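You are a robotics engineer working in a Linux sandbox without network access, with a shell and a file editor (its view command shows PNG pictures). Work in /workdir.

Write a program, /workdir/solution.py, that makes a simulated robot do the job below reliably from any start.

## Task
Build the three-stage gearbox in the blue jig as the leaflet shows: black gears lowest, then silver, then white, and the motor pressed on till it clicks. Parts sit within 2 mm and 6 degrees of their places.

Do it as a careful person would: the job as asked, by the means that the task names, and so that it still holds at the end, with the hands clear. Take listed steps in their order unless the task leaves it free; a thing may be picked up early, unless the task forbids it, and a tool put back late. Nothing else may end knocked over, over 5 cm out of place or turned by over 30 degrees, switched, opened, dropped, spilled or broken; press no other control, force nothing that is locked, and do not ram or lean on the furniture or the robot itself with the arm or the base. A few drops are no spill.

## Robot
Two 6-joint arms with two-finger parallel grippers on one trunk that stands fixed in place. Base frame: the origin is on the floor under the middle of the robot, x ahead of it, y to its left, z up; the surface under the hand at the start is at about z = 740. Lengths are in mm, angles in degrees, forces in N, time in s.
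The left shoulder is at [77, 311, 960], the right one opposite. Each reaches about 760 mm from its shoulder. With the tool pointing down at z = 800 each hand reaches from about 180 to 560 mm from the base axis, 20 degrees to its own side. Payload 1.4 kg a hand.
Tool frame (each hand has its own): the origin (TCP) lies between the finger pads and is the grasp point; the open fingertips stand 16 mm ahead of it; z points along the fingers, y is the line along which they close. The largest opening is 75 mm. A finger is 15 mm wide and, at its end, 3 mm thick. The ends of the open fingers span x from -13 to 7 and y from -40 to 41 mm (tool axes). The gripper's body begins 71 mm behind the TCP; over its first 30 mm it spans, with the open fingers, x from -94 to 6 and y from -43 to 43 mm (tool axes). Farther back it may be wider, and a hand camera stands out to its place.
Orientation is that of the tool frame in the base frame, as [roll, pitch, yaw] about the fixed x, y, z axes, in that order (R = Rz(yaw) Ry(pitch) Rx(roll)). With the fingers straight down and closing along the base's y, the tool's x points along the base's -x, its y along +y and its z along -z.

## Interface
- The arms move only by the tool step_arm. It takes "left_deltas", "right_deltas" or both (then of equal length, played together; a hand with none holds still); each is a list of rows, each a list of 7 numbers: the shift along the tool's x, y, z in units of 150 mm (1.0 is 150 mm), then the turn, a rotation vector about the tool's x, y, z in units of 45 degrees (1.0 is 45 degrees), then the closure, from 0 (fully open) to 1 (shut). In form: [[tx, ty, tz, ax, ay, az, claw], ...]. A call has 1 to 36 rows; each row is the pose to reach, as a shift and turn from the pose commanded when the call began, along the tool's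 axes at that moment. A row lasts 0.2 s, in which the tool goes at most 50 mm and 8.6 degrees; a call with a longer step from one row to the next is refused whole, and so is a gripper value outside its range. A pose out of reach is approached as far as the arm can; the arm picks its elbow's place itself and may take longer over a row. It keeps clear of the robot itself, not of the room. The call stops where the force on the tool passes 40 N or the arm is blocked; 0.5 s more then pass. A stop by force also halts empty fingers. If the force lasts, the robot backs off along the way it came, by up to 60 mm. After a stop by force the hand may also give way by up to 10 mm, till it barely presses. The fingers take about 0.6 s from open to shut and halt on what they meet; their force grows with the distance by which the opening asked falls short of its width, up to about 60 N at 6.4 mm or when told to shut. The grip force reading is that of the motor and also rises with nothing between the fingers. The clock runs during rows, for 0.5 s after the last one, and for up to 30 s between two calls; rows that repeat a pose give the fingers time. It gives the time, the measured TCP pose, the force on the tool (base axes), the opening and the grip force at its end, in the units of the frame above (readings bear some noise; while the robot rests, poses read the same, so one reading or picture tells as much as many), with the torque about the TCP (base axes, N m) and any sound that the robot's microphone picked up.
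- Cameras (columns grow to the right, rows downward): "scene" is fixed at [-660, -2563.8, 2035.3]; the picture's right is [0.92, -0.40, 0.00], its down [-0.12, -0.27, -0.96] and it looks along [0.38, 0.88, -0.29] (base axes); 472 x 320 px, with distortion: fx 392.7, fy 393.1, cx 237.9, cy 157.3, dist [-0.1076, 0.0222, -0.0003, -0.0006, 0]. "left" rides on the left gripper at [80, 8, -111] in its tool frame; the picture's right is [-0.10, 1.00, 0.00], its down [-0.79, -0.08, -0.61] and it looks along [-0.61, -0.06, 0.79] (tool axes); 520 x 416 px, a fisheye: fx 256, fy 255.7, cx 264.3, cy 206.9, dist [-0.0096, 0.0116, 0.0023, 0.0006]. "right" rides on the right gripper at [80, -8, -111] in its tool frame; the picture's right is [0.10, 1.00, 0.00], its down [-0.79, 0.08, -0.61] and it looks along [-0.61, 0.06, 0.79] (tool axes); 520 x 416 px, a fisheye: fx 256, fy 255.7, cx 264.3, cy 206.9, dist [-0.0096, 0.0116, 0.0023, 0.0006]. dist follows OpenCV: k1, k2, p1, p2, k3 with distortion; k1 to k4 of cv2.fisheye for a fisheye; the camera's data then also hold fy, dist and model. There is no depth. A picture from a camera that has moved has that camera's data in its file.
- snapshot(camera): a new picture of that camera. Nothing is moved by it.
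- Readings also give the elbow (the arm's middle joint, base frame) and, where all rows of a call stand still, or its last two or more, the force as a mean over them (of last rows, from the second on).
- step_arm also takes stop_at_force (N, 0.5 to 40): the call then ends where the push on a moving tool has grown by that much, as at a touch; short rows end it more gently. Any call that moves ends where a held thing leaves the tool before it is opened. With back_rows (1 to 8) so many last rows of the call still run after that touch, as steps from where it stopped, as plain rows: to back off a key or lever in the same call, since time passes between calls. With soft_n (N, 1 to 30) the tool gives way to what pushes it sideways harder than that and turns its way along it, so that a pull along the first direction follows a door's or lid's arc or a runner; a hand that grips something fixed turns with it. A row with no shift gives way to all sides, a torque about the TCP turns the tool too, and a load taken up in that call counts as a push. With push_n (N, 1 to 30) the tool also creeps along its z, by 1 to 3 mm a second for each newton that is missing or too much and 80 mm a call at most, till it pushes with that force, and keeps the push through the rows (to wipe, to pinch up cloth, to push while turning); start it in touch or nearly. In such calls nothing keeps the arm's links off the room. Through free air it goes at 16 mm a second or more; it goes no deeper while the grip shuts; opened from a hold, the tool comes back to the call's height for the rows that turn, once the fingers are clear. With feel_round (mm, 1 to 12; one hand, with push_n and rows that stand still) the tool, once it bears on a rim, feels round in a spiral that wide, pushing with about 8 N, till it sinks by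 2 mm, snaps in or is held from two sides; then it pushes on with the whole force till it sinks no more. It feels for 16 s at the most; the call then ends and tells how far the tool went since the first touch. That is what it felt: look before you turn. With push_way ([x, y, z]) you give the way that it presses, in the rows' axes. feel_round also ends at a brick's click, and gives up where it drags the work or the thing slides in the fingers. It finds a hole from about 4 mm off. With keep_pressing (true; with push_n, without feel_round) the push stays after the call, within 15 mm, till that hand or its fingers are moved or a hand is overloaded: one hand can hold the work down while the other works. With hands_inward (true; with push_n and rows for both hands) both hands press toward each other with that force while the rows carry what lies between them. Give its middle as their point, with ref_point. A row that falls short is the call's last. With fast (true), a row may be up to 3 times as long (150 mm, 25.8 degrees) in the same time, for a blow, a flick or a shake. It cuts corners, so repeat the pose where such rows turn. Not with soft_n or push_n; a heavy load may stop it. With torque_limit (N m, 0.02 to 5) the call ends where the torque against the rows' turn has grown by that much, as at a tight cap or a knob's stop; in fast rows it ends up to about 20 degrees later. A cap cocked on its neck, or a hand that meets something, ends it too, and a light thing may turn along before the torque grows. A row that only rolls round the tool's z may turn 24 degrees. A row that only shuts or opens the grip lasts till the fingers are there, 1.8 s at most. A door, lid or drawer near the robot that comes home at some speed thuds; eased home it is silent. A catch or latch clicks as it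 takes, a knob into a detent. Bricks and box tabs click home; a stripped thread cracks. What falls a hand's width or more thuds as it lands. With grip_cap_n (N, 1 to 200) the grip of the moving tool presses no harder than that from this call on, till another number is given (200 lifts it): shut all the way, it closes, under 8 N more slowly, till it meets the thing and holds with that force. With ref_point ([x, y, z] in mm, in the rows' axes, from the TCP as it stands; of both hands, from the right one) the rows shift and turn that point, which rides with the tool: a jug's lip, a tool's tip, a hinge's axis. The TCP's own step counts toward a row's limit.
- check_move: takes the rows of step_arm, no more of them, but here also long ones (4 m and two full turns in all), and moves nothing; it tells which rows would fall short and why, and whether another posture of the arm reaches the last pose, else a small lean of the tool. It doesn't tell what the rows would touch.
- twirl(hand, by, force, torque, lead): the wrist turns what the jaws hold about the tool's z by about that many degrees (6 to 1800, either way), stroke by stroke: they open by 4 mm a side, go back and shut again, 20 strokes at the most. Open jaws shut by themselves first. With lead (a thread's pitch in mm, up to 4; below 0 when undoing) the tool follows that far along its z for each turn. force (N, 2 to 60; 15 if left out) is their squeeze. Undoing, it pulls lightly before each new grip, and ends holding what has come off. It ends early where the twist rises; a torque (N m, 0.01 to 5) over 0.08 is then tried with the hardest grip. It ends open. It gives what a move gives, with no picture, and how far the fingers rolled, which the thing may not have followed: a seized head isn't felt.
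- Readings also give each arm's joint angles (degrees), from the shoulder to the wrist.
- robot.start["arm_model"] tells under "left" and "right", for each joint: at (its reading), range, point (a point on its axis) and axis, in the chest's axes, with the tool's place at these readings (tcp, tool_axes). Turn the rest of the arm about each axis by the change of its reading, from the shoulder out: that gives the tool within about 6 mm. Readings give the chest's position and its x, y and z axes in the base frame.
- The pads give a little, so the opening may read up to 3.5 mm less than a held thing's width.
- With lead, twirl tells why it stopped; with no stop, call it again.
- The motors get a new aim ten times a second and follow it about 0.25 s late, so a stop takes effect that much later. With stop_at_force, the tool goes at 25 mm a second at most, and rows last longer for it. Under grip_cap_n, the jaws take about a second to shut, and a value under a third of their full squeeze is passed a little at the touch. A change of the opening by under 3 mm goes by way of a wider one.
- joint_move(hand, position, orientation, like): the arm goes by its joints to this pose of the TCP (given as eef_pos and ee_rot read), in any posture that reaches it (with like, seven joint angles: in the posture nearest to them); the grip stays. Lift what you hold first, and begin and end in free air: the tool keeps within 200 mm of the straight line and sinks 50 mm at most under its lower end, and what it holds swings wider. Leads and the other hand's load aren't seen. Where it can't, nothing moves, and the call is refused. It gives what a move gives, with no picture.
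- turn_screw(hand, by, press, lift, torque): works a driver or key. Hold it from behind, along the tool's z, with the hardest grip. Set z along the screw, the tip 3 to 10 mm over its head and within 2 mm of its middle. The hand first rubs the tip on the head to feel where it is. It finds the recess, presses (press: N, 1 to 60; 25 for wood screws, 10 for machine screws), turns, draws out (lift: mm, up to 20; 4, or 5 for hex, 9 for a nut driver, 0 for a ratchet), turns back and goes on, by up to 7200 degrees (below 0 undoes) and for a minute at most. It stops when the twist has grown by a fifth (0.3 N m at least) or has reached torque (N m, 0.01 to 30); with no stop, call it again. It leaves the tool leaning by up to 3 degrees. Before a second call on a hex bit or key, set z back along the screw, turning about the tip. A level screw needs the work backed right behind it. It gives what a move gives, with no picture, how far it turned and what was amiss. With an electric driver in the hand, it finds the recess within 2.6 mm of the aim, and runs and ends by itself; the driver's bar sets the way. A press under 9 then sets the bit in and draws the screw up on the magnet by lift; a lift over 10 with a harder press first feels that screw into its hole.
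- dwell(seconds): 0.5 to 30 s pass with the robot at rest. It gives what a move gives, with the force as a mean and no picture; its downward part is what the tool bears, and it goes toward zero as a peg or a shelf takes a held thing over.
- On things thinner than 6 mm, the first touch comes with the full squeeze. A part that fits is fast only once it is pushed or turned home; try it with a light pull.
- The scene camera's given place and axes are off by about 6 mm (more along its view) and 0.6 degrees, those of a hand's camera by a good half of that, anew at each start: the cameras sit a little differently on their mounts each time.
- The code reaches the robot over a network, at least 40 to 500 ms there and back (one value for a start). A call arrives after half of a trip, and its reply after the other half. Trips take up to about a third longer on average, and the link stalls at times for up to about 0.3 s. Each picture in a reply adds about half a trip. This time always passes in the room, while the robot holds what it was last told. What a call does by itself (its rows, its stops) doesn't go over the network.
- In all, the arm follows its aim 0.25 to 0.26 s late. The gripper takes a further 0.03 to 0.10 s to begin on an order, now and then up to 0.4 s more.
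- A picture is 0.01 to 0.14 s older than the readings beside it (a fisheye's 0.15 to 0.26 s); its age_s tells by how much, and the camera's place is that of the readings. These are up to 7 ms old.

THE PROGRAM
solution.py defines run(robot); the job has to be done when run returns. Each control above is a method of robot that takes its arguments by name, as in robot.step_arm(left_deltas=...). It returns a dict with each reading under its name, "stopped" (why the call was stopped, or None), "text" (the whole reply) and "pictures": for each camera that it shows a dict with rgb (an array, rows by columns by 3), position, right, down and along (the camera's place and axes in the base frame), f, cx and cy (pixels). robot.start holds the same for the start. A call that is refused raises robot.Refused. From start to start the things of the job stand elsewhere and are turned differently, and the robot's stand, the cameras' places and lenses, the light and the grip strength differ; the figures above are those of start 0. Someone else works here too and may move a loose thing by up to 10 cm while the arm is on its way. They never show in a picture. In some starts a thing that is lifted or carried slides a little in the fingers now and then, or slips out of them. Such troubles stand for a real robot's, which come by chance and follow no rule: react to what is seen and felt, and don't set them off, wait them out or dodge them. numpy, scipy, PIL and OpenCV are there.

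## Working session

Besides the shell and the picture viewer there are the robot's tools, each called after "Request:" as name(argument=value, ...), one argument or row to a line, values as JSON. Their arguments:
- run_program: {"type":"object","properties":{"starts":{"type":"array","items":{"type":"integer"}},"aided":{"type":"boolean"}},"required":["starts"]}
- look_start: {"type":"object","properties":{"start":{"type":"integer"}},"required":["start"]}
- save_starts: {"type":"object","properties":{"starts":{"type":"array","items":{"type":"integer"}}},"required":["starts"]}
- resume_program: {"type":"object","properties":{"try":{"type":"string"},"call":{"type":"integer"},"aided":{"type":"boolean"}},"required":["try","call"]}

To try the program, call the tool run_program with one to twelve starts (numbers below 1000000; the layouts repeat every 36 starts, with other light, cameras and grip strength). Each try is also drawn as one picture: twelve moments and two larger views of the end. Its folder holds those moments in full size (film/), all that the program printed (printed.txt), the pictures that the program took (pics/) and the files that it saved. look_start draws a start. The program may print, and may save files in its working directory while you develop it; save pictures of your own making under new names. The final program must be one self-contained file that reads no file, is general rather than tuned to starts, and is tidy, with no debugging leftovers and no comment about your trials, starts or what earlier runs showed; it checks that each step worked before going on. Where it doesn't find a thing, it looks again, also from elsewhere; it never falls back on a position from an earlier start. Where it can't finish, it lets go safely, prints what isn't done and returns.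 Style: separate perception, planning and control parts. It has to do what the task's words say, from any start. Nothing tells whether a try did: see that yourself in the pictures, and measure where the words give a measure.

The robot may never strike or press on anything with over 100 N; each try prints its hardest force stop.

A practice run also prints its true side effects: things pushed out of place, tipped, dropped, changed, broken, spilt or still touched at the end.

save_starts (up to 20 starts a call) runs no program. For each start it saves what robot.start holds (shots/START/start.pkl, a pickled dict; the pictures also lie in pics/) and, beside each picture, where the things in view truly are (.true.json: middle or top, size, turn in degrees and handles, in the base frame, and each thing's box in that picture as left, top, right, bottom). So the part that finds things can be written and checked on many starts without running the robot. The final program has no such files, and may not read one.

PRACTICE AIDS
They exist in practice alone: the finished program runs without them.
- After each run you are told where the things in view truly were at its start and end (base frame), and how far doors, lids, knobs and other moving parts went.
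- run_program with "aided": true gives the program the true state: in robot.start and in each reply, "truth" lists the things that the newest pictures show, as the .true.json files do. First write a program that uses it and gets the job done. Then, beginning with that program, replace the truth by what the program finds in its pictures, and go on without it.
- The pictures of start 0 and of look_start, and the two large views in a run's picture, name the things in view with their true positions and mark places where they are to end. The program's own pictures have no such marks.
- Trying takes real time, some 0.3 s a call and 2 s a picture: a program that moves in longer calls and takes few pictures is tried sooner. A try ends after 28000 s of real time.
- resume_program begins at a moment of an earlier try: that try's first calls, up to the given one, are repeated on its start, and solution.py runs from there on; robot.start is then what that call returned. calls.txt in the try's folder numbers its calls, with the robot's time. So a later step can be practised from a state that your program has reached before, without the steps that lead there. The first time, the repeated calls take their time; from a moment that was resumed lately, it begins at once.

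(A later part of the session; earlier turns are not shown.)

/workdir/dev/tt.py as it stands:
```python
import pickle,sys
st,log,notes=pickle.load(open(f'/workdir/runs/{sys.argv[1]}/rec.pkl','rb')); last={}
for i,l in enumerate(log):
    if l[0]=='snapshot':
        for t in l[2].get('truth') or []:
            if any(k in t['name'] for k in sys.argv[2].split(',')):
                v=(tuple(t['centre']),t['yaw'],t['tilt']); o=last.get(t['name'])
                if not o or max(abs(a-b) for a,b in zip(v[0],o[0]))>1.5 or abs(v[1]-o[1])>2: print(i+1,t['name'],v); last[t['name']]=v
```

```bash
cd /workdir/dev; cat v1.py; python3 v1.py 033_start113:507,510,518,521,524,527; python3 tt.py 033_start113 "planet carrier" | head -20
```

```text
from lib import *
# v1.py run:call[,call] ... -> crops of those pictures
ims=[]; half=int(os.environ.get('H',90)); sc=float(os.environ.get('S',2))
for a in sys.argv[1:]:
    run,calls=a.split(':'); P={p.call+1:p for p in shots(run)}
    for c in calls.split(','):
        p=P[int(c)]; ims.append(crop(p,sc,half,not os.environ.get('NO')))
cv2.imwrite('/workdir/view/a.png',grid(ims,int(os.environ.get('C',4))))
4 planet carrier ((609.0, -88.0, 752.0), -165.0, 0)
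4 planet carrier ((413.0, 344.0, 752.0), 38.0, 0)
7 planet carrier ((609.0, -88.0, 752.0), -165.0, 0)
7 planet carrier ((413.0, 344.0, 752.0), 38.0, 0)
10 planet carrier ((609.0, -88.0, 752.0), -165.0, 0)
10 planet carrier ((413.0, 344.0, 752.0), 38.0, 0)
13 planet carrier ((609.0, -88.0, 752.0), -165.0, 0)
13 planet carrier ((413.0, 344.0, 752.0), 38.0, 0)
16 planet carrier ((609.0, -88.0, 752.0), -165.0, 0)
16 planet carrier ((413.0, 344.0, 752.0), 38.0, 0)
19 planet carrier ((609.0, -88.0, 752.0), -165.0, 0)
19 planet carrier ((413.0, 344.0, 752.0), 38.0, 0)
23 planet carrier ((609.0, -88.0, 752.0), -165.0, 0)
23 planet carrier ((413.0, 344.0, 752.0), 38.0, 0)
26 planet carrier ((609.0, -88.0, 752.0), -165.0, 0)
26 planet carrier ((413.0, 344.0, 752.0), 38.0, 0)
29 planet carrier ((609.0, -88.0, 752.0), -165.0, 0)
29 planet carrier ((413.0, 344.0, 752.0), 38.0, 0)
32 planet carrier ((609.0, -88.0, 752.0), -165.0, 0)
32 planet carrier ((413.0, 344.0, 752.0), 38.0, 0)Traceback (most recent call last):
  File "/workdir/dev/tt.py", line 8, in <module>
    if not o or max(abs(a-b) for a,b in zip(v[0],o[0]))>1.5 or abs(v[1]-o[1])>2: print(i+1,t['name'],v); last[t['name']]=v
                                                                                 ~~~~~^^^^^^^^^^^^^^^^^
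BrokenPipeError: [Errno 32] Broken pipe
```

View /workdir/view/a.png

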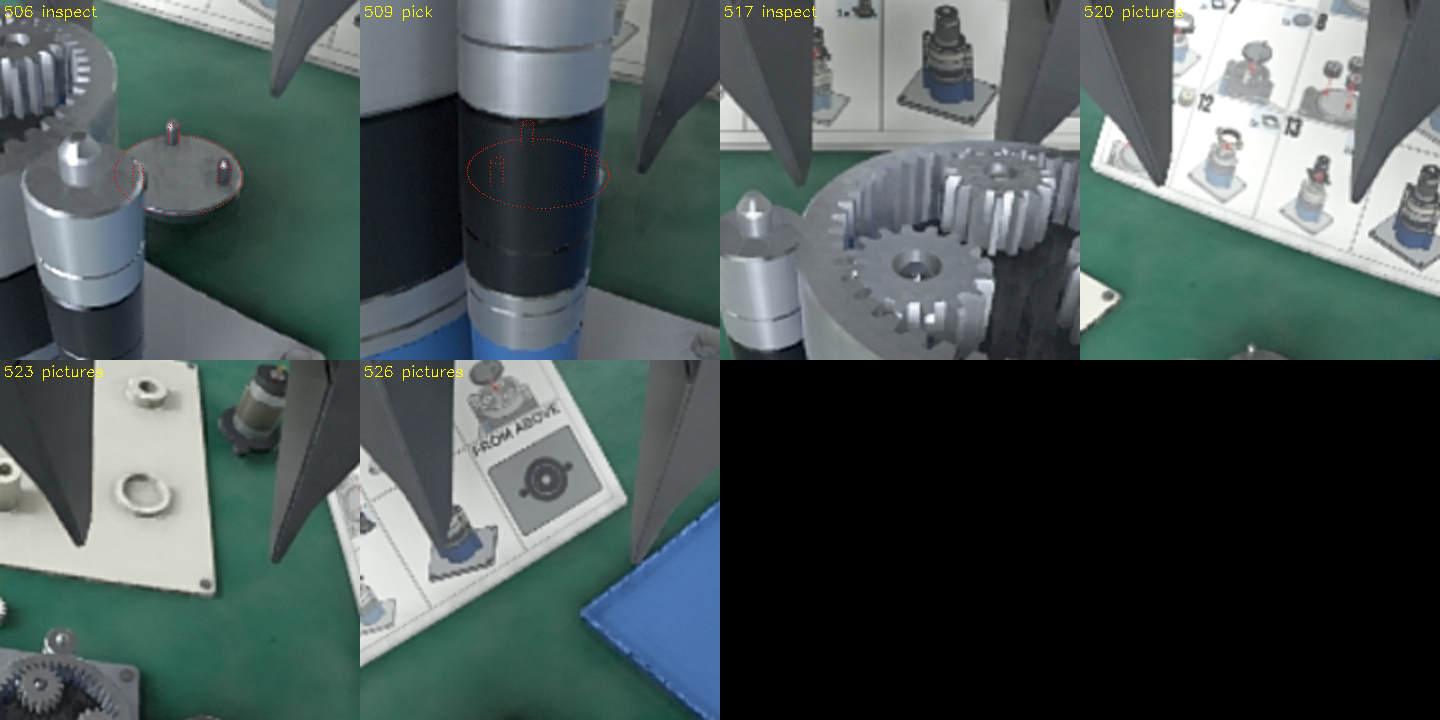

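```bash
cd /workdir/dev; cat lib.py i1.py i10.py i4.py; cat ../src/22_edges.py
```

```text
import os; os.environ['OMP_NUM_THREADS']=os.environ['OPENBLAS_NUM_THREADS']='1'
import sys,glob,pickle,time,json; sys.path.insert(0,'/workdir/dev')
for _f in sorted(glob.glob('/workdir/src/*.py')): exec(compile(open(_f).read(),_f,'exec'))
from plot import grid,plot
np.set_printoptions(precision=2,suppress=True,linewidth=200)
def mkpic(data,sen,play,opening):
    p=Picture(data,sen,opening); p.q=data['q']; p.play=play; p.place(); return p
def load(run,start=None):
    st,log,notes=pickle.load(open(f'/workdir/runs/{run}/rec.pkl','rb'))
    st0=load_start(start) if start else st; arms={n:Arm(FakeStart(st0),n,Belief()) for n in('right','left')}; last=dict(left=st,right=st)
    for l in log:
        if isinstance(l[2],dict):
            for n in arms:
                if n+'_eef_pos' in l[2]: last[n]=l[2]
            for n,p in (l[2].get('pictures') or {}).items():
                p['rgb']=cv2.imdecode(p['rgb'],1)
                if n in arms: arms[n].read(last[n]); p['q']=arms[n].q
    return st,log,notes
def bgr(p,gamma=.75): return np.ascontiguousarray((255*(np.asarray(p)[...,::-1]/255.)**gamma).astype(np.uint8))
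class FakeStart:
    def __init__(s,st): s.start=st
def setup(run):
    st,log,notes=load(run); B=Belief(); arms={n:Arm(FakeStart(st),n,B) for n in('right','left')}
    pics=[]
    for n in notes:
        rep=log[n[2]][2]; p=mkpic(rep['pictures'][n[1]],arms[n[1]].sensor,n[3],n[4]); p.tag=n[0]; p.name=n[1]; p.truth=rep.get('truth'); pics.append(p)
    return B,arms,pics
def draw(p,things,sc=3,half=75,gamma=.75,text='',others=None,c=None):
    uv=np.vstack([visible_edges(p,t,[o for o in (others or things) if o is not t])[0] for t in things])
    if c is None: c=p.project(apply(things[0].pose,things[0].kind.shape.middle))
    c=np.clip(np.array(c).astype(int),half,[520-half,416-half]); x0,y0=c-half
    im=cv2.resize(bgr(p.rgb[y0:y0+2*half,x0:x0+2*half],gamma),None,fx=sc,fy=sc,interpolation=cv2.INTER_CUBIC)
    for u in ((uv-[x0,y0]+.5)*sc-.5): cv2.circle(im,(int(round(u[0])),int(round(u[1]))),1 if sc>2.5 else 0,(0,0,255),-1)
    im=np.ascontiguousarray(im[::-1,::-1]); cv2.putText(im,text,(3,16),0,.5,(0,255,255),1); return im
RUNS=['011_start0','011_start1','011_start5']+[f'012_start{s}' for s in(2,3,4,7,10,14,16,17,18,20,22)]
def ready(run):
    B,arms,pics=setup(run); vals,J=pickle.load(open('/workdir/dev/calibs.pkl','rb'))[run]
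    for n,a in arms.items(): a.sensor.values[:]=vals[n]
    for p in pics: p.place()
    return B,arms,pics,J
def truths(pics):
    th={}
    for p in pics:
        for t in p.truth or []: th[(t['name'],tuple(t['centre']))]=t
    return list(th.values())
def orthoT(pics,T,x0,x1,y0,y1,res,pw=8):
    X,Y=np.meshgrid(np.arange(x0,x1,res),np.arange(y1,y0,-res)); P=apply(T,np.dstack([X,Y,0*X]).reshape(-1,3)); acc=np.zeros((len(P),3)); W=np.zeros(len(P))
    for p in pics:
        d=length(P-p.eye); w=p.shows(P,4)*((p.eye[2]-P[:,2])/d**2*300)**pw
        im=cv2.remap(p.rgb,p.project(P).reshape(*X.shape,2).astype(np.float32),None,cv2.INTER_CUBIC).reshape(-1,3); acc+=im*w[:,None]; W+=w
    return np.clip(acc/(W[:,None]+1e-30),0,255).reshape(*X.shape,3)
KN={'gear cover':COVER,'ball bearing':BEARING,'output spindle':SPINDLE,'planet carrier':CARRIER,'geared motor':MOTOR,'gear tray':TRAY,'leaflet':LEAFLET,**{k.name+" gear":k for k in RINGS},**{c+" planet gear":PLANET for c in PLANET_SHADES}}
def truth_thing(t):
    k=KN[t['name']]; return Thing(k,shift(*t['centre'][:2],t['foot_top_z'][0])@turn('z',t['yaw']+(90 if k in(SPINDLE,CARRIER,LEAFLET) else 0)))
def rows_for(B,p,t): return B.rows((t,np.eye(6)),(p.sensor,-p.sensor.camera_jacobian(p,t.pose[:3,3])))
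KINDS={**{k.name:k for k in [JIG,KIT_PLATE,TRAY,LEAFLET,*PARTS]},**{c+' planet':PLANET for c in PLANET_SHADES}}
def shots(run,start=None):
    st,log,notes=load(run,start); st0=load_start(start) if start else st; B=Belief(); arms={n:Arm(FakeStart(st0),n,B) for n in('right','left')}; out=[]
    import copy
    for n in notes:
        if not isinstance(n,dict): continue
        sen=copy.copy(arms[n['arm']].sensor); sen.values=n['values']; rep=log[n['call']][2]
        p=mkpic(rep['pictures'][n['arm']],sen,n['play'],n['opening']); p.tag=n['tag']; p.name=n['arm']; p.truth=rep.get('truth'); p.things=[Thing(KINDS[k],T) for k,T in n['things']]; p.call=n['call']; out.append(p)
    return out
def crop(p,sc=3,half=60,marks=True,gamma=.75):
    c=p.project(p.things[-1].middle()) if p.things else p.project(apply(p.tool,[0,0,14]))
    ts=p.things if marks and p.things else [Thing(PLANET,shift(z=-1000))]
    return draw(p,ts,sc,half,gamma,f'{p.call} {p.tag}',c=c)
def load_start(run):
    st=pickle.load(open(f'/workdir/runs/{run}/rec.pkl','rb'))[0]; return st
from lib import *
import copy
def scene(run,start=None):
    """yields (bench, picture, note) for each noted picture with the things known at that time"""
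    st,log,notes=load(run,start); st0=load_start(start) if start else st
    for n in notes:
        if not isinstance(n,dict) or 'known' not in n: continue
        def make(n=n):
            b=Bench(); a=Arm(FakeStart(st0),n['arm'],b.belief); s=a.sensor; s.values=n['values'].copy(); b.belief.reset(s,np.diag((Sensor.SPREAD*.03)**2))
            p=mkpic(log[n['call']][2]['pictures'][n['arm']],s,n['play'],n['opening']); s.q,s.play=p.q,p.play; p.truth=log[n['call']][2].get('truth'); p.call=n['call']
            b.table.widen([[200,-700],[900,-700],[900,700],[200,700]])
            for k,T,held,fitted in n['known']:
                t=b.add(Thing(KINDS[k],inverse(s.present_tool())@T if held else T,s if held else None,fitted=fitted),[.3]*6 if fitted or KINDS[k] not in PARTS else Bench.UPRIGHT)
            return b,p
        yield n,make
if __name__=='__main__':
    ims=[]
    for run in sys.argv[1:]:
        for n,make in scene(run):
            if n['tag']!='inspect' or not n['things']: continue
            b,p=make(); kind=KINDS[n['things'][0][0]]; f=Finder(b,[p]); at=n['things'][0][1][:3,3]
            found=sorted(f.find([kind]),key=lambda t:length(t.middle()-at))
            if not found: print(run,p.call,'none'); continue
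            t=found[0]; g=f.adopted[t]; s=''
            keep=t.place
            for r,pl in [(r,r.thing.place) for r in g.rivals][:0]:
                t.place=pl; b.belief.reset(t,np.diag((Bench.UPRIGHT if r.upright else Bench.TILTED)**2)); fit=b.fit(p,t); s+=' [%.0f/%.0f %.0f>%.0f d%.2f s%.2f n%d]'%(tilt_of(r.thing.place),heading(r.thing.place[:3,0]),r.gain,heading(fit.pose[:3,0]),r.density,fit.support,fit.count)
            f.sharpen(t); u=min([u for u in p.truth if KN.get(u['name']) is kind],key=lambda u:length(t.middle()-u['centre']))
            print(run,p.call,kind.name,'true yaw %.0f tilt %.0f'%(u['yaw'],u['tilt']),'-> %.0f %.0f'%(heading(t.pose[:3,0]),tilt_of(t.pose)),s)
            ims.append(draw(p,[t],3 if kind.shape.radius<20 else 1.875,50 if kind.shape.radius<20 else 80,text=f'{run} {p.call}'))
    cv2.imwrite('/workdir/view/a.png',grid(ims,5))
from i1 import *
run,x,y=sys.argv[1],float(sys.argv[2]),float(sys.argv[3]); kind=KINDS[sys.argv[4]]; lo,hi=map(int,sys.argv[5:7]); ps=[]
S=[(n,make) for n,make in scene(run)]; last={n['arm']:n['values'] for n,_ in S}
for n,make in S:
    if lo<=n['call']<=hi and n['tag']=='pictures': b,p=make(); p.sensor.values[:]=last[n['arm']]; p.place(); ps.append(p)
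b,_=S[-1][1]()
for t in b.loose_parts(): b.forget(t)
b.table=Table(); f=Finder(b,ps); print(len(ps),'margin',b.table.margin(np.array([x,y,0])),b.table.corners.round().tolist())
G=f.guesses(LARGE_PARTS)
for g in G:
    if length(g.thing.middle()[:2]-(x,y))<30: f.weigh(g); print(g.thing.kind.name,g.thing.middle(),'%.0f %.2f'%(g.gain,g.density),b.fits_in(g.thing))
print([(g.thing.kind.name,g.thing.middle()[:2].round(),round(g.density,1)) for g in f.find(LARGE_PARTS)])
"""replay all inspections with find_near: i4.py RUN..."""
from i1 import *
cv2.setNumThreads(1)
KN = {'gear cover': COVER, 'ball bearing': BEARING, 'output spindle': SPINDLE, 'planet carrier': CARRIER, 'geared motor': MOTOR, **{k.name + ' gear': k for k in RINGS}}
def go(run):
    out=[]
    for n,make in scene(run):
        if n['tag']!='inspect': continue
        b,p=make(); tip=p.tool[:3,3]
        t=min(b.loose_parts(),key=lambda t:length((t.middle()-tip)[:2]),default=None)
        if t is None or t.kind in SMALL_PARTS: continue
        b.forget(t); r=Finder(b,[p]).find_near(t)
        us=[u for u in p.truth or [] if KN.get(u['name']) is t.kind]
        if not us:
            if not r: out.append('%d %s none'%(n['call'],t.kind.name))
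            continue
        u=min(us,key=lambda u:length(t.middle()-u['centre']))
        if not r: out.append('%d %s NONE d%.0f t%.0f'%(n['call'],t.kind.name,length(t.middle()-u['centre']),u['tilt']))
        elif u['tilt']>5 or abs(tilt_of(r.pose)-u['tilt'])>5 or length((r.middle()-u['centre'])[:2])>5: out.append('%d %s t%.0f/%.0f d%.0f'%(n['call'],t.kind.name,tilt_of(r.pose),u['tilt'],length((r.middle()-u['centre'])[:2])))
    print(run,'; '.join(out),flush=True)
if __name__=='__main__':
    from multiprocessing import Pool
    with Pool(2) as P: P.map(go,sys.argv[1:],1)


EDGE_BIAS = 0.15


def visible_edges(picture, thing, others):
    """Points on a thing's edges that the picture shows: their pixels, their normals there, and
    how far each moves along its normal with a twist of the thing. No edge shows against a thing of the same kind."""
    shape = thing.kind.shape
    step = max(1.8 * picture.pixel_size(thing.pose[:3, 3]), shape.radius / 40)
    points, tangents = shape.outline(apply(inverse(thing.pose), picture.eye), step)
    points, tangents = apply(thing.pose, points), tangents @ thing.pose[:3, :3].T
    seen = picture.shows(points)
    if others:
        alike = np.array([False] + [other.kind is thing.kind for other in others])
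        hits = np.array([picture.cast(other, points - picture.eye, -1 if same else 0.3)[0] for other, same in zip([thing, *others], alike)])
        seen &= (hits.min(0) > 1) & ~alike[hits.argmin(0)]
    points, tangents = points[seen], tangents[seen]
    pixels = picture.project(points)
    slopes = picture.project(points[:, None] + 0.1 * np.eye(3)) - pixels[:, None]
    along = np.einsum('ni,nij->nj', tangents, slopes)
    normals = along[:, ::-1] * (1, -1) / (length(along)[:, None] + 1e-9)
    motion = np.einsum('nij,nj->ni', slopes, normals) * 10
    return pixels, normals, np.c_[motion, np.cross(points - thing.pose[:3, 3], motion) * RAD]


def nearest_edges(picture, pixels, normals, spread):
    """The offset along each normal of the best edge within about spread pixels, and its strength."""
    offsets = np.arange(-2.5 * spread - 2, 2.5 * spread + 2.01, 0.5)
    line = pixels[:, None] + offsets[:, None] * normals[:, None]
    beside = normals[:, None, ::-1] * (1, -1)
    profile = sum(cv2.remap(picture.contrast, (line + k * beside).astype(np.float32), None, cv2.INTER_CUBIC,
                            borderMode=cv2.BORDER_REPLICATE) for k in (-1, 0, 1))
    slope = length(profile[:, 4:] - profile[:, :-4]) / 6
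    before, middle, after = slope[:, :-2], slope[:, 1:-1], slope[:, 2:]
    score = middle * ((middle >= before) & (middle > after)) * np.exp(-0.5 * (offsets[3:-3] / spread) ** 2)
    best = np.arange(len(pixels)), score.argmax(1)
    fraction = (before[best] - after[best]) / (2 * (before[best] - 2 * middle[best] + after[best]) - 1e-9)
    return offsets[3:-3][best[1]] + 0.5 * np.clip(fraction, -1, 1), middle[best] * (score[best] > 0)


def coarse_twist(picture, thing, others, prior):
    """The likely twist that shifts the thing's outline onto the picture's strongest edges."""
    middle = apply(thing.pose, thing.kind.shape.middle)
    slopes = (picture.project(middle + np.eye(3)) - picture.project(middle)).T @ carried(middle - thing.pose[:3, 3])[:3]
    spread = slopes @ prior @ slopes.T + np.eye(2)
    reach = int(min(3 * np.sqrt(spread.diagonal().max()), 40))
    pixels, normals, _ = visible_edges(picture, thing, others)
    if reach < 5 or len(pixels) < 8:
        return np.zeros(6)
    every = len(pixels) // 150 + 1
    pixels, normals = pixels[::every], normals[::every].astype(np.float32)
    shifts = np.mgrid[-reach:reach + 1, -reach:reach + 1].reshape(2, -1).T
    where = (pixels + shifts[:, None]).astype(np.float32)
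    smooth = cv2.GaussianBlur(picture.contrast, (0, 0), 0.8)
    slope = sum(cv2.remap(cv2.Sobel(smooth, -1, 1 - k, k), where, None, cv2.INTER_NEAREST) * normals[:, k, None] for k in (0, 1))
    score = np.sqrt(np.minimum(length(slope), 100)).mean(1) * (1 - 0.012 * (shifts @ inverse(spread) * shifts).sum(1))
    return prior @ slopes.T @ inverse(spread) @ shifts[score.argmax()]


@dataclass
class Fit:
    """What a picture tells of a thing's twist, relative to the camera, from its expected pose.
    Its support is the share of the count points on its outline that lie on edges."""
    LEAST_SUPPORT = 0.45
    pose: np.ndarray
    measured: np.ndarray = None
    noise: np.ndarray = None
    support: float = 0.0
    count: int = 0
    surprise: float = np.inf

    @property
    def good(self):
        return self.support > self.LEAST_SUPPORT and self.surprise < 40

    @property
    def fair(self):
        """Good, or faint but just where expected, as a dark thing is in a shadow."""
        return self.good or self.support > 0.35 and self.surprise < 6

    def surprise_under(self, prior):
        return self.measured @ np.linalg.solve(prior + self.noise, self.measured)


def fit_edges(picture, thing, prior, others=()):
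    """Fits a thing's outline to a picture; prior is the covariance of its twist."""
    twist = coarse_twist(picture, thing, others, prior)
    prior_weight = inverse(prior)
    for spread in (3, 2, 1.5, 1.2, 1, 1):
        pixels, normals, jacobian = visible_edges(picture, Thing(thing.kind, nudged(thing.pose, twist)), others)
        if len(pixels) < 12:
            return Fit(thing.pose)
        spread = min(spread, 1 + 2 * np.sqrt((jacobian @ prior * jacobian).sum(1).mean()))
        offsets, strength = nearest_edges(picture, pixels, normals, spread)
        wanted = offsets + jacobian @ twist
        for _ in range(3):
            miss = wanted - jacobian @ twist
            weight = np.minimum(strength / 6, 1) / (1 + (miss / (0.45 * spread)) ** 2) / 0.6 ** 2
            information, pull = jacobian.T * weight @ jacobian, jacobian.T * weight @ wanted
            twist = np.linalg.solve(information + prior_weight, pull)
    pose, radius = nudged(thing.pose, twist), thing.kind.shape.radius
    ray = apply(pose, thing.kind.shape.middle) - picture.eye
    bias = np.diag([.12 ** 2] * 3 + [max(8 / radius, 400 / radius ** 2) ** 2] * 3)
    bias[:3, :3] += np.outer(ray, ray) * (EDGE_BIAS / radius) ** 2
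    noise = inverse(information + 1e-5 * np.eye(6))
    measured = noise @ (pull + 1e-5 * twist)
    fit = Fit(pose, measured, noise + bias, np.mean((abs(miss) < 0.8) * np.minimum(strength / 3, 1)), len(pixels))
    fit.surprise = fit.surprise_under(prior)
    return fit


def ear_yaw(picture, thing, others):
    """The turn about its axis that lays a housing part's ears on the picture's edges."""
    def support(yaw):
        pixels, normals, jacobian = visible_edges(picture, Thing(thing.kind, thing.pose @ turn('z', yaw)), others)
        ear = abs(jacobian[:, 3:] @ thing.pose[:3, 2]) > 1e-3
        if not ear.any():
            return 0
        offsets, strength = nearest_edges(picture, pixels[ear], normals[ear], 1.2)
        return np.sum(np.exp(-(offsets / 1.5) ** 2) * np.sqrt(np.minimum(strength / 8, 1)) - 0.4)

    return max(range(-90, 90, 3), key=support)


def pin_yaw(picture, disc):
    """The turn about its axis that lays a disc's three pins on the picture's small spots."""
    level = np.log(picture.rgb.mean(2) + 15)
    size = int(3.2 / picture.pixel_size(disc.middle())) * 2 + 3
    spots = cv2.morphologyEx(level, cv2.MORPH_TOPHAT, cv2.getStructuringElement(cv2.MORPH_ELLIPSE, (size, size)))
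    spots += cv2.morphologyEx(level, cv2.MORPH_BLACKHAT, cv2.getStructuringElement(cv2.MORPH_ELLIPSE, (size, size)))
    heights = disc.kind.shape.height - np.array([0, 1, 2, 4, 6])
    yaws = np.arange(-60, 300, 3)
    points = np.einsum('aij,hj->ahi', (disc.pose @ turn('z', yaws))[:, :3], np.array([(PIN_CIRCLE, 0, z, 1) for z in heights]))
    strength = cv2.remap(cv2.GaussianBlur(spots, (0, 0), 0.7), np.float32(picture.project(points)), None, cv2.INTER_LINEAR)
    return yaws[np.sqrt(strength).mean(1).reshape(3, -1).sum(0).argmax()]
```

```bash
cd /workdir; awk '/== STEP 4/,0' runs/033_start123/trace.txt | grep -v "see [a-z_]* \(jig\|cover\)" | cut -c1-190 | head -150
```

```text
 168 == STEP 4 black planet 1 clock 337 cpu 22 []
 168   plan planet -0.98 [599.6 -61.1 740. ] yaw 0.0 tilt 0.0 right pitch 29 cost 3.5  
 171      see inspect planet 0.88/1  [598.  -60.5 740. ] yaw -0.0 tilt 0.0 TRUE bl [597.0, -61.0] z740 yaw 85 tilt 0
 171   plan planet -0.92 [598.  -60.5 740. ] yaw -0.0 tilt 0.0 right pitch 29 cost 3.6  
 172      settle 0.80 in 0 [-0.59  0.35 -2.87  0.    0.18  0.04] [-0.59  0.35 -2.87  0.    0.18  0.04]
 174      see pick planet 0.81/3  [598.  -61.1 740. ] yaw -0.1 tilt 0.0 TRUE bl [597.0, -61.0] z740 yaw 85 tilt 0
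 176      settle 0.55 in 2 [-0.36 -0.5  -3.75  0.01  0.15  0.03] [ 0.77  0.87  2.73  0.22 -0.3   0.09]
 177     dip 11.2 -> 7.8 [593.94 -63.61 756.95] lack 0.24
 178     dip 7.0 -> 0.1 [593.74 -63.21 756.86] lack 0.24
 178     floor 0.2
 179     grip 8.5 -> 13.5 [593.7  -63.23 756.69]
 179     take planet tips 0.0
 184      see insert spindle 0.61/2  [475.7  -2.  753. ] yaw 0.7 tilt 0.2 TRUE ou [475.0, 0.0] z753 yaw 151 tilt 0
 184      held planet 0.85/1 0.92  [-0.3 -0.2 -0.3 -0.1  0.2 -0. ] [488.1   0.4 824.3] yaw 0.2 tilt 0.5 TRUE bl [488.0, 2.0] z824 yaw 96 tilt 0
 184    hover 9.5 [0. 0.] 0 q [35. 44. 63. 44.  2.  6.]
 187      settle 0.35 in 2 [ 0.17  0.81 -1.36  0.19 -0.16 -0.09] [-0.24 -0.28 -1.91 -0.23 -0.16  0.52]
 189      see hover spindle 0.57/1  [475.7  -1.9 753.1] yaw 0.8 tilt 0.2 TRUE ou [475.0, 0.0] z753 yaw 151 tilt 0
 189      held planet 0.74/1 0.76  [ 0.1  0.  -0.1 -0.2  0.3 -0. ] [492.8  -1.3 819.3] yaw 0.0 tilt 0.5 TRUE bl [492.0, 1.0] z819 yaw 96 tilt 1
 195      settle 0.67 in 6 [-0.38  0.21 -1.76 -0.03 -0.59  0.75] [-0.7  -0.9  -2.27 -0.17 -0.45  0.73]
 196     dip 11.3 -> 12.5 [ 1.29  0.62 -3.13  0.42 -1.22  0.71] lack 0.24
 198      settle 0.33 in 2 [ 1.32  0.98  1.35  0.22 -1.06  0.03] [-0.04 -0.21  0.64 -0.16 -0.81  0.4 ]
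 199     grip 21.0 -> 20.5 [488.11  -3.39 824.93]
 202      see has_gone_home spindle 0.61/1  [475.6  -1.7 753. ] yaw 0.6 tilt 0.3 TRUE ou [475.0, 0.0] z753 yaw 150 tilt 0
 202      see has_gone_home planet 0.66/1 
 202    SEAT planet 0.67/0.2 [ 0.3   0.19 -0.04 -0.73  0.7   0.01] [491.7  -1.4 804.2] yaw 0.9 tilt 0.3 TRUE bl [491.0, 0.0] z804 yaw 96 tilt 0
 202 == STEP 5 black planet 2 clock 392 cpu 23 []
 202   plan planet -0.89 [ 546.2 -297.7  744. ] yaw 0.0 tilt 0.0 right pitch 22 cost 4.1  
 205      see inspect planet 0.80/0  [ 545.3 -300.4  744. ] yaw 0.0 tilt 0.0 TRUE bl [544.0, -299.0] z744 yaw 156 tilt 0
 205   plan planet -1.23 [ 545.3 -300.4  744. ] yaw 0.0 tilt 0.0 right pitch 15 cost 2.1  
 207      settle 0.41 in 0 [ 0.08  0.14 -0.79  0.06 -0.03 -0.2 ] [ 0.08  0.14 -0.79  0.06 -0.03 -0.2 ]
 209      see pick planet 0.61/6  [ 544.6 -300.   744. ] yaw 0.0 tilt 0.0 TRUE bl [544.0, -299.0] z744 yaw 156 tilt 0
 209      settle 0.60 in 0 [-0.63  0.51 -1.98  0.03 -0.02 -0.29] [-0.63  0.51 -1.98  0.03 -0.02 -0.29]
 210     dip 15.8 -> 13.1 [ 542.63 -300.88  760.66] lack 0.24
 211     dip 7.0 -> 0.3 [ 542.63 -300.78  760.32] lack 0.24
 211     floor -0.5
 212     grip 8.5 -> 16.8 [ 542.63 -300.88  760.64]
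 212     take planet tips 0.5
 216      see insert planet 0.49/1 
 216      see insert spindle 0.45/1  [475.7  -1.8 753. ] yaw 0.8 tilt 0.2 TRUE ou [475.0, 0.0] z753 yaw 149 tilt 0
 216      held planet 0.32/6 0.71 SLID [ 0.2  1.4 -1.3 -1.3  1.4  0.1] [459.6  10.8 817.2] yaw 121.6 tilt 3.7 TRUE bl [458.0, 13.0] z818 yaw 174 tilt 2
 216    hover 9.5 [0. 0.] 0 q [38. 57. 37. 72.  0. -1.]
 220      settle 4.26 in 3 [ 6.36  1.45  1.27  1.   -1.18 -0.21] [ 3.87  2.45  1.2   2.22  0.12 -6.83]
 222      see hover planet 0.28/6 BAD
 222      see hover spindle 0.44/1 BAD [475.7  -1.8 753.1] yaw 0.8 tilt 0.2 TRUE ou [476.0, 0.0] z753 yaw 146 tilt 0
 222      held planet 0.66/5 0.76 SLID [ 0.1  1.  -0.8 -1.4  1.4 -0.3] [464.9  10.7 815.8] yaw 127.5 tilt 3.2 TRUE bl [463.0, 11.0] z818 yaw -179 tilt 3
 228      settle 2.08 in 6 [ 3.3   1.92  1.79  3.58 -1.29 -6.69] [-1.65  0.77  1.01  3.18 -0.29 -2.48]
 229     dip 7.9 -> 0.9 [ -2.51  -0.42 -11.47   3.     0.09  -2.59] lack 0.24
 231     press 5 [ -2.47  -0.73 -11.6    3.06   0.17  -2.6 ] False
 232    hover 9.5 [0. 0.] 0 q [38. 54. 43. 66.  1. -4.]
 235      settle 1.08 in 3 [-1.62  2.75  0.66  3.47  0.33 -2.43] [-0.01  1.08  1.36  2.88 -0.26 -2.61]
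 237      see hover planet 0.51/6 
 237      see hover spindle 0.41/1 BAD [475.8  -2.  753.1] yaw -2.3 tilt 0.2 TRUE ou [476.0, 0.0] z753 yaw 144 tilt 0
 237      held planet 0.71/1 0.75  [ 0.1  0.2 -0.   0.1 -0.1 -0. ] [468.1  11.8 816.2] yaw 123.5 tilt 2.4 TRUE bl [464.0, 11.0] z820 yaw 176 tilt 3
 243      settle 1.77 in 6 [ 1.02  0.97  1.47  2.83 -0.08 -5.72] [-0.88  1.4   1.82  2.39  0.05  4.72]
 244     dip 7.2 -> 1.9 [-2.15  1.82 -9.81  2.49  0.49  4.71] lack 0.24
 246     press 5 [-1.81  1.52 -9.47  2.59  0.53  4.65] False
 247    hover 9.5 [-0.2  1.6] 0 q [38. 54. 42. 68.  4.  6.]
 251      settle 1.85 in 3 [-1.33  5.74  3.51  1.78  0.36  0.08] [-0.29  2.04  2.85  0.41 -0.29  3.32]
 253      see hover planet 0.40/1 BAD
 253      see hover spindle 0.44/4 BAD [475.8  -2.  753.1] yaw -2.3 tilt 0.2 TRUE ou [476.0, 0.0] z753 yaw 143 tilt 0
 253      held planet 0.69/1 0.71  [-0.   0.1 -0.  -0.2  0.3 -0.1] [467.9   9.3 814.5] yaw 114.3 tilt 0.3 TRUE bl [464.0, 8.0] z818 yaw 167 tilt 3
 259      settle 0.94 in 6 [-0.01  2.54  3.15  0.69 -0.7   3.37] [ 0.44  1.25  3.02 -0.32 -1.23 11.37]
 260     dip 6.0 -> 1.1 [ 0.21  2.44 -9.37 -0.27 -0.74 11.46] lack 0.24
 262     press 5 [-0.17  2.5  -8.99 -0.2  -0.67 11.49] False
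 263    hover 9.5 [ 0.2 -1.6] 0 q [37. 52. 47. 65.  4. 13.]
 267      settle 2.40 in 3 [-1.41  3.12  1.3   0.95  0.4  -0.05] [-1.14  2.1   1.94  0.23 -0.12  5.77]
 269      see hover planet 0.51/2 
 269      see hover spindle 0.38/4 BAD [476.1  -2.1 753.1] yaw -3.4 tilt 0.2 TRUE ou [476.0, 0.0] z753 yaw 143 tilt 0
 269      held planet 0.69/0 0.65  [-0.   0.  -0.  -0.2  0.4 -0.1] [471.7  10.8 815.8] yaw 111.9 tilt 0.2 TRUE bl [468.0, 10.0] z819 yaw 165 tilt 4
 275      settle 2.40 in 6 [-0.68  2.88  1.89  0.62 -0.41  4.63] [-0.77  2.38  2.51  0.07 -0.68  7.84]
 276     dip 6.5 -> 1.4 [-3.21  1.92 -9.57  0.1  -0.29  7.93] lack 0.24
 278     press 5 [-3.05  1.13 -9.39  0.11 -0.19  7.84] False
 279    hover 9.5 [1.6 0.2] 0 q [37. 52. 47. 64.  3. 10.]
 283      settle 2.42 in 3 [-0.42  6.74  3.67  1.74  0.06  0.02] [-0.76  2.4   3.17  0.15 -0.36  0.82]
 285      see hover planet 0.50/1 
 285      see hover spindle 0.35/2 BAD [476.2  -2.2 753.1] yaw -3.7 tilt 0.2 TRUE ou [476.0, 0.0] z753 yaw 142 tilt 0
 285      held planet 0.70/1 0.75  [ 0.   0.   0.   0.   0.  -0.1] [469.4  11.4 814.3] yaw 115.7 tilt 0.2 TRUE bl [465.0, 10.0] z818 yaw 169 tilt 4
 291      settle 0.68 in 6 [-0.36  2.65  3.4   0.23 -0.45  0.6 ] [ 0.88  0.52  1.74 -1.14 -1.18  7.86]
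 292     dip 7.3 -> 2.4 [ 0.   -0.44 -9.37 -0.94 -0.68  8.  ] lack 0.24
 294     press 5 [-0.03 -0.49 -9.01 -0.83 -0.65  7.91] False
 295    hover 9.5 [-1.6 -0.2] 0 q [37. 52. 48. 63.  3. 11.]
 299      settle 2.53 in 3 [ 2.14  4.58  3.97  1.41 -0.31 -0.29] [ 2.62  1.76  2.23 -0.1  -0.93  5.71]
 302      see hover planet 0.51/3 
 302      see hover spindle 0.30/2 BAD [476.3  -2.3 753.2] yaw -6.2 tilt 0.2 TRUE ou [476.0, 0.0] z753 yaw 138 tilt 0
 302      held planet 0.70/0 0.72  [-0.   0.  -0.1 -0.   0.1 -0. ] [468.1   9.3 815.1] yaw 110.6 tilt 0.4 TRUE bl [464.0, 8.0] z819 yaw 163 tilt 4
 308      settle 1.68 in 6 [ 3.39  2.24  2.61  0.19 -0.89  3.18] [-1.03  1.3   0.36 -0.27  0.02  6.4 ]
 309     dip 8.7 -> 4.0 [-2.37  3.41 -9.15 -0.07  0.24  6.44] lack 0.24
 311     press 5 [-2.78  3.58 -8.76 -0.01  0.32  6.48] False
 311  PRINT The black planet 2 is tried again: it does not go in.
 311  RECOVER {'regrip': True} True
 312     grip 8.5 -> 16.5 [-2.77  3.57 -8.94 -0.01  0.31  6.48]
 316      held planet 0.73/0 0.81  [-0.  0. -0.  0.  0. -0.] [338.3 -87.2 759.3] yaw 120.0 tilt 1.5 TRUE bl [334.0, -89.0] z763 yaw 173 tilt 3
 321      settle 3.88 in 4 [ 4.4   9.91 -6.81  2.16 -0.88  0.25] [ 4.29  8.69 -6.54  1.96 -1.03  0.07]
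 322     dip 17.0 -> 0.9 [131.12  99.44  53.16   2.16  -1.08  -6.17] lack 0.24
 323     grip 29.0 -> 29.3 [334.93 -91.67 772.47]
 324   plan planet -1.23 [338.6 -87.2 740. ] yaw 120.0 tilt 0.0 left pitch 15 cost 0.7  
 328      see inspect planet 0.39/1 BAD [ 343.6 -101.7  740. ] yaw 0.0 tilt 0.0 TRUE bl [332.0, -87.0] z757 yaw 173 tilt 10
 335   GONE planet [338.58 -87.17 744.7 ] TRUE bl [332.0, -87.0] z757 yaw 173 tilt 10
 335   plan planet -0.83 [ 462.2 -164.1  744. ] yaw 0.0 tilt 0.0 left pitch 36 cost 9.1  
 349   GONE planet [ 462.23 -164.09  748.7 ] TRUE si [354.0, -228.0] z740 yaw 85 tilt 0
 349   plan planet 0.21 [ 356.4 -228.   740. ] yaw 0.0 tilt 0.0 right pitch 22 cost 3.7  
 352      see inspect planet 0.73/1  [ 353.9 -228.7  740. ] yaw -0.0 tilt 0.0 TRUE si [354.0, -228.0] z740 yaw 85 tilt 0
 352   plan planet 0.22 [ 382.9 -275.4  740. ] yaw 0.0 tilt 0.0 right pitch 22 cost 1.7  
 355      see inspect planet 0.84/1  [ 380.7 -276.4  740. ] yaw 0.0 tilt 0.0 TRUE si [380.0, -275.0] z740 yaw -60 tilt 0
 355   plan planet 0.24 [ 505.2 -400.5  740. ] yaw 0.0 tilt 0.0 right pitch 22 cost 1.7  
 358      see inspect planet 0.80/2  [ 504.5 -400.   740. ] yaw -0.0 tilt 0.0 TRUE si [504.0, -399.0] z740 yaw -12 tilt 0
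 358   plan planet 1.04 [375.4  70.6 740. ] yaw 0.0 tilt 0.0 right pitch 22 cost 1.7  
 361      see inspect planet 0.62/3  [376.2  68.  740. ] yaw 0.0 tilt 0.0 TRUE wh [375.0, 71.0] z740 yaw -120 tilt 0
 361   plan planet 1.07 [318.4  56.5 740. ] yaw 0.0 tilt 0.0 right pitch 22 cost 1.7  
 364      see inspect planet 0.54/1  [318.8  54.8 740. ] yaw 0.0 tilt 0.0 TRUE wh [318.0, 57.0] z740 yaw -3 tilt 0
 364   plan planet 1.18 [372.3  19.8 740. ] yaw 0.0 tilt 0.0 right pitch 22 cost 1.7  
 367      see inspect planet 0.54/1  [375.6  20.4 740. ] yaw -0.0 tilt 0.0 TRUE wh [375.0, 71.0] z740 yaw -120 tilt 0
 367   plan planet 1.19 [ 316.2 -229.1  740. ] yaw 0.0 tilt 0.0 right pitch 22 cost 1.7  
 370      see inspect planet 0.83/1  [ 316.3 -228.2  740. ] yaw 0.0 tilt 0.0 TRUE wh [317.0, -228.0] z740 yaw 48 tilt 0
 370  SURVEY
 408   plan planet 0.00 [334.9 -85.  748.2] yaw 90.0 tilt 90.0 left pitch 9 cost 100.0  RAKE
 411      see inspect planet 0.48/5  [336.9 -95.1 740. ] yaw 0.0 tilt 0.0 TRUE bl [332.0, -87.0] z757 yaw 173 tilt 10
 411   plan planet -0.87 [336.9 -95.1 740. ] yaw 0.0 tilt 0.0 left pitch 15 cost 0.7  
 414      see inspect planet 0.50/2  [ 340.4 -102.   740. ] yaw 0.0 tilt 0.0 TRUE bl [332.0, -87.0] z757 yaw 173 tilt 10
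 414   plan planet -1.16 [ 340.4 -102.   740. ] yaw 0.0 tilt 0.0 left pitch 15 cost 0.7  
 416      settle 14.20 in 1 [  5.56  -5.83 -14.61  -1.14  -0.97  -0.28] [  5.46  -6.76 -13.81  -1.48  -0.85   0.77]
 418      see pick planet 0.43/4 BAD [ 340.6 -102.5  740.1] yaw 0.1 tilt 0.0 TRUE bl [334.0, -89.0] z756 yaw 172 tilt 8
 423      settle 11.33 in 4 [  5.24  -6.02 -14.16  -1.23  -0.81  -0.  ] [  4.02  -3.49 -14.21  -1.24  -0.39   0.77]
 424     dip 28.4 -> 1.0 [ 338.04 -102.55  781.4 ] lack 0.20
 425     dip 7.0 -> -1.4 [ 338.05 -102.79  782.8 ] lack 0.20
 426     dip 7.0 -> -1.4 [ 337.76 -102.44  784.23] lack 0.20
 427     dip 10.0 -> -0.4 [ 337.31 -102.32  784.59] lack 0.20
 428     dip 14.0 -> 0.3 [ 337.25 -102.41  784.3 ] lack 0.20
 429     dip 18.0 -> 2.3 [ 338.25 -103.44  782.03] lack 0.20
 429  PRINT The black planet 2 is tried again: the fingers do not get down to the floor.
 429  RECOVER {'regrip': True} False
 430     grip 29.0 -> 29.0 [ 338.25 -103.44  782.03]
 435   plan planet -0.61 [339.2 -91.3 740. ] yaw 0.0 tilt 0.0 right pitch 22 cost 1.7  
 438      see inspect planet 0.67/3  [338.  -90.8 740. ] yaw 0.0 tilt 0.0 TRUE bl [335.0, -92.0] z757 yaw 170 tilt 9
 438   plan planet -0.55 [338.  -90.8 740. ] yaw 0.0 tilt 0.0 right pitch 22 cost 1.7  
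 441      see inspect planet 0.52/2  [348.5 -82.1 740. ] yaw -0.0 tilt 0.0 TRUE bl [335.0, -92.0] z757 yaw 170 tilt 9
 441   plan planet -1.24 [348.5 -82.1 740. ] yaw -0.0 tilt 0.0 right pitch 22 cost 1.7  
 444      settle 8.10 in 1 [ 4.51  3.28 -4.97  0.62 -1.26  0.04] [ 4.48  3.03 -4.99  0.56 -1.3  -0.1 ]
 446      see pick planet 0.40/13 BAD [348.5 -82.1 740. ] yaw -0.0 tilt 0.0 TRUE bl [335.0, -92.0] z757 yaw 170 tilt 9
 446  PRINT The black planet 2 is tried again: it is not under the hand.
 446  RECOVER {'regrip': True} False
 447     grip 29.0 -> 29.6 [346.7  -83.31 773.68]
 451   plan planet -0.50 [339.3 -90.9 740. ] yaw 0.0 tilt 0.0 left pitch 15 cost 1.1  
 455      see inspect planet 0.49/3  [ 344.2 -100.3  748.3] yaw 156.3 tilt 88.1 TRUE bl [335.0, -91.0] z757 yaw 170 tilt 9
 455   plan planet -0.90 [ 344.2 -100.3  748.3] yaw 156.3 tilt 88.1 right pitch 35 cost 27.6 RELAY [340.  40. 740.] yaw 50.0 tilt 0.0 
 460      see inspect planet 0.72/0  [337.  -92.9 740. ] yaw -0.0 tilt 0.0 TRUE bl [335.0, -91.0] z757 yaw 170 tilt 9
 460   plan planet -1.32 [337.  -92.9 740. ] yaw -0.0 tilt 0.0 right pitch 22 cost 2.3  
 463      settle 11.96 in 1 [ 4.42  5.34 -9.72  1.39 -1.04  0.17] [ 3.86  5.24 -9.78  1.23 -0.96  1.15]
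 465      see pick planet 0.28/5 BAD [337.  -92.9 740. ] yaw -0.0 tilt 0.0 TRUE bl [336.0, -92.0] z755 yaw 170 tilt 8
 465  PRINT The black planet 2 is tried again: it is not under the hand.
```

```bash
cd /workdir/dev; H=110 S=1.6 python3 v1.py 033_start123:205,209,216,222,237,316,328,411
```

```text
(no output)
```

View /workdir/view/a.png

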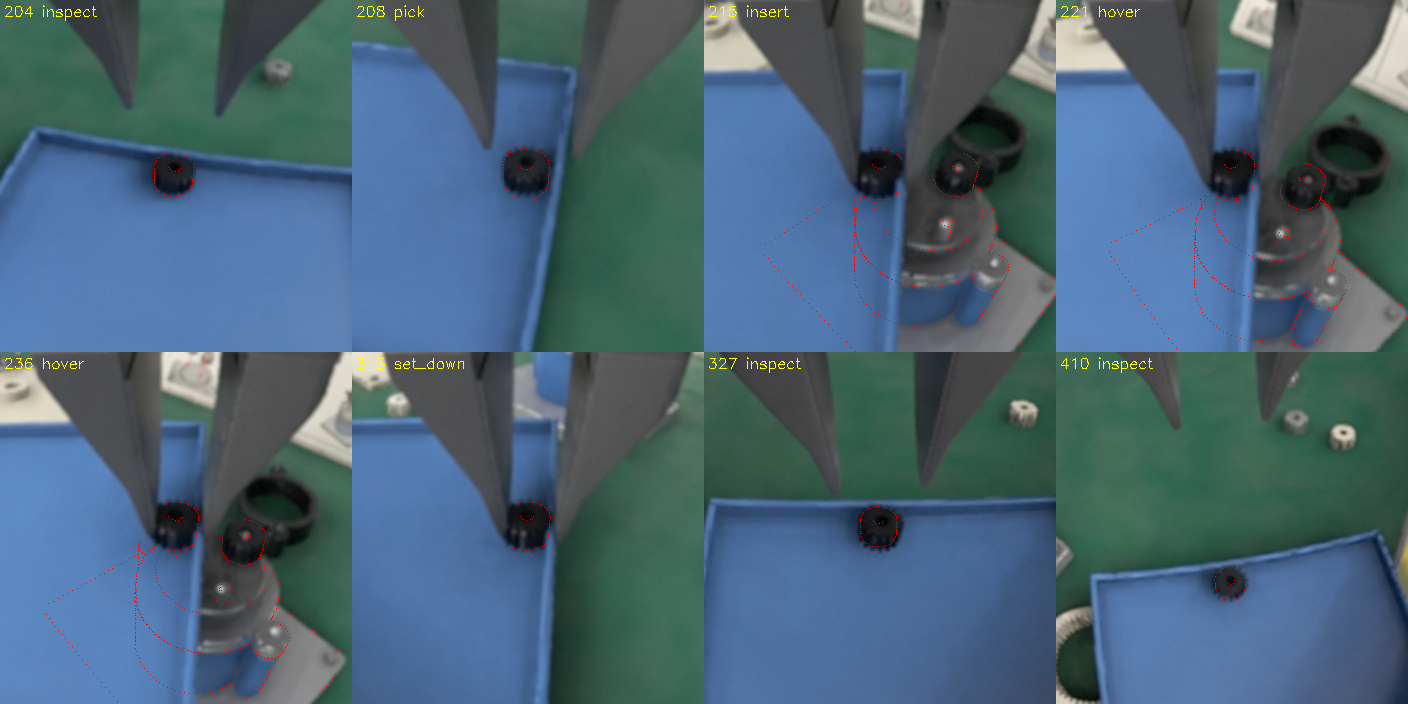

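```bash
cd /workdir; grep -n "PRINT\|== STEP" runs/033_start127/trace.txt | head -14; awk '/== STEP 6/,0' runs/033_start127/trace.txt | grep -v "see [a-z_]* \(jig\|cover\)" | cut -c1-330 | head -40
```

```text
2:  73 == STEP 1 cover clock 137 cpu 12 []
32: 112 == STEP 2 bearing clock 214 cpu 18 []
62: 145 == STEP 3 spindle clock 275 cpu 20 []
91: 181 == STEP 4 black planet 1 clock 342 cpu 22 []
94: 182  PRINT The black planet 1 is tried again: a move fell short.
129: 227 == STEP 5 black planet 2 clock 422 cpu 26 ['planet']
165: 259 == STEP 6 black planet 3 clock 478 cpu 28 ['planet']
188: 330  PRINT The black planet 3 is tried again: a move fell short.
213: 416  PRINT The black planet 3 is tried again: a move fell short.
259: 576  PRINT The black planet 3 is tried again: it could not be taken.
295: 720  PRINT The black planet 3 is tried again: it is not to be found.
344: 898  PRINT The black planet 3 is tried again: it could not be taken.
381:1047  PRINT The black planet 3 is tried again: it is not to be found.
387:1069  PRINT [commands[-1] - lead], direction)
 259 == STEP 6 black planet 3 clock 478 cpu 28 ['planet']
 259   plan planet 0.27 [ 681.5 -330.9  740. ] yaw 0.0 tilt 0.0 right pitch 33 cost 104.1  RAKE
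 262      see inspect planet 0.92/0  [ 679.6 -330.5  740. ] yaw 0.0 tilt 0.0 TRUE si [682.0, -332.0] z740 yaw 154 tilt 0
 262   plan planet 0.31 [ 522.3 -174.3  740. ] yaw 0.0 tilt 0.0 right pitch 22 cost 1.7  
 265      see inspect planet 0.88/0  [ 521.8 -176.6  740. ] yaw -0.0 tilt 0.0 TRUE si [524.0, -177.0] z740 yaw -7 tilt 0
 265   plan planet 0.42 [ 307.3 -229.6  740. ] yaw 0.0 tilt 0.0 right pitch 8 cost 0.5  
 268      see inspect planet 0.87/0  [ 307.5 -229.   740. ] yaw -0.0 tilt 0.0 TRUE si [307.0, -229.0] z740 yaw -33 tilt 0
 268   plan planet 0.84 [ 468.5 -246.7  744. ] yaw 0.0 tilt 0.0 right pitch 8 cost 0.6  
 271      see inspect planet 0.83/1  [ 470.1 -247.   744. ] yaw -0.0 tilt 0.0 TRUE wh [471.0, -246.0] z744 yaw 165 tilt 0
 271   plan planet 1.12 [ 265.4 -100.3  740. ] yaw 0.0 tilt 0.0 right pitch 8 cost 0.6  
 274      see inspect planet 0.62/1  [266.2 -98.6 740. ] yaw -0.0 tilt 0.0 TRUE wh [266.0, -99.0] z740 yaw -164 tilt 0
 274   plan planet 1.23 [ 225.1 -160.7  740. ] yaw 0.0 tilt 0.0 right pitch 10 cost 1.0  
 277      see inspect planet 0.74/0  [ 226.7 -161.4  740. ] yaw 0.0 tilt 0.0 TRUE wh [226.0, -161.0] z740 yaw -16 tilt 0
 277  SURVEY
 315   plan planet -1.95 [194.4 -73.8 740. ] yaw 0.0 tilt 0.0 right pitch 24 cost 3.6  
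 319      see inspect planet 0.53/1  [195.9 -82.4 748.2] yaw 82.4 tilt 89.4 TRUE bl [195.0, -73.0] z740 yaw -54 tilt 0
 319   plan planet -1.11 [195.9 -82.4 748.2] yaw 82.4 tilt 89.4 right pitch 0 cost 104.8  RAKE
 321     grip 0.0 -> 0.0 [202.32 -67.74 815.13]
 322      settle 0.67 in 0 [-0.14  0.94  0.9   0.35 -0.21  0.35] [-0.14  0.94  0.9   0.35 -0.21  0.35]
 323     dip 17.2 -> 15.3 [200.26 -72.43 766.42] lack 0.25
 326     grip 75.0 -> 75.1 [ 200.44 -111.43  815.89]
 329   plan planet -1.12 [196.1 -72.  740. ] yaw 0.0 tilt 0.0 right pitch 17 cost 3.6  
 330   STOP [55.04 34.25 87.93 73.37 -4.93 15.72]  | 
 330  PRINT The black planet 3 is tried again: a move fell short.
 330  RECOVER {'regrip': True} False
 331     grip 29.0 -> 28.5 [202.46 -63.49 823.87]
 341   plan planet 0.21 [ 679.7 -331.3  740. ] yaw 0.0 tilt 0.0 right pitch 33 cost 103.4  RAKE
 344      see inspect planet 0.86/1  [ 679.2 -329.8  740. ] yaw 0.0 tilt 0.0 TRUE si [682.0, -332.0] z740 yaw 154 tilt 0
 344   plan planet 0.31 [ 522.3 -176.8  740. ] yaw 0.0 tilt 0.0 right pitch 22 cost 1.7  
 347      see inspect planet 0.83/0  [ 522.  -177.2  740. ] yaw -0.0 tilt 0.0 TRUE si [524.0, -177.0] z740 yaw -7 tilt 0
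 347   plan planet 0.37 [ 306.8 -228.7  740. ] yaw 0.0 tilt 0.0 right pitch 8 cost 0.5  
 350      see inspect planet 0.89/0  [ 307.6 -229.6  740. ] yaw -0.0 tilt 0.0 TRUE si [307.0, -229.0] z740 yaw -33 tilt 0
 350   plan planet 0.68 [ 470.3 -244.7  744. ] yaw 0.0 tilt 0.0 right pitch 15 cost 1.2  
 353      see inspect planet 0.98/1  [ 470.  -246.9  744. ] yaw -0.0 tilt 0.0 TRUE wh [471.0, -246.0] z744 yaw 165 tilt 0
 353   plan planet 1.02 [264.7 -98.6 740. ] yaw 0.0 tilt 0.0 right pitch 8 cost 0.5  
 356      see inspect planet 0.85/0  [266.3 -98.7 740. ] yaw -0.0 tilt 0.0 TRUE wh [266.0, -99.0] z740 yaw -164 tilt 0
 356   plan planet 1.22 [ 224.4 -161.5  740. ] yaw 0.0 tilt 0.0 right pitch 10 cost 1.0  
 359      see inspect planet 0.91/1  [ 226.7 -160.7  740. ] yaw 0.0 tilt 0.0 TRUE wh [226.0, -161.0] z740 yaw -16 tilt 0
 359  SURVEY
 398   plan planet -1.62 [194.6 -73.7 740. ] yaw 0.0 tilt 0.0 right pitch 24 cost 3.6  
```

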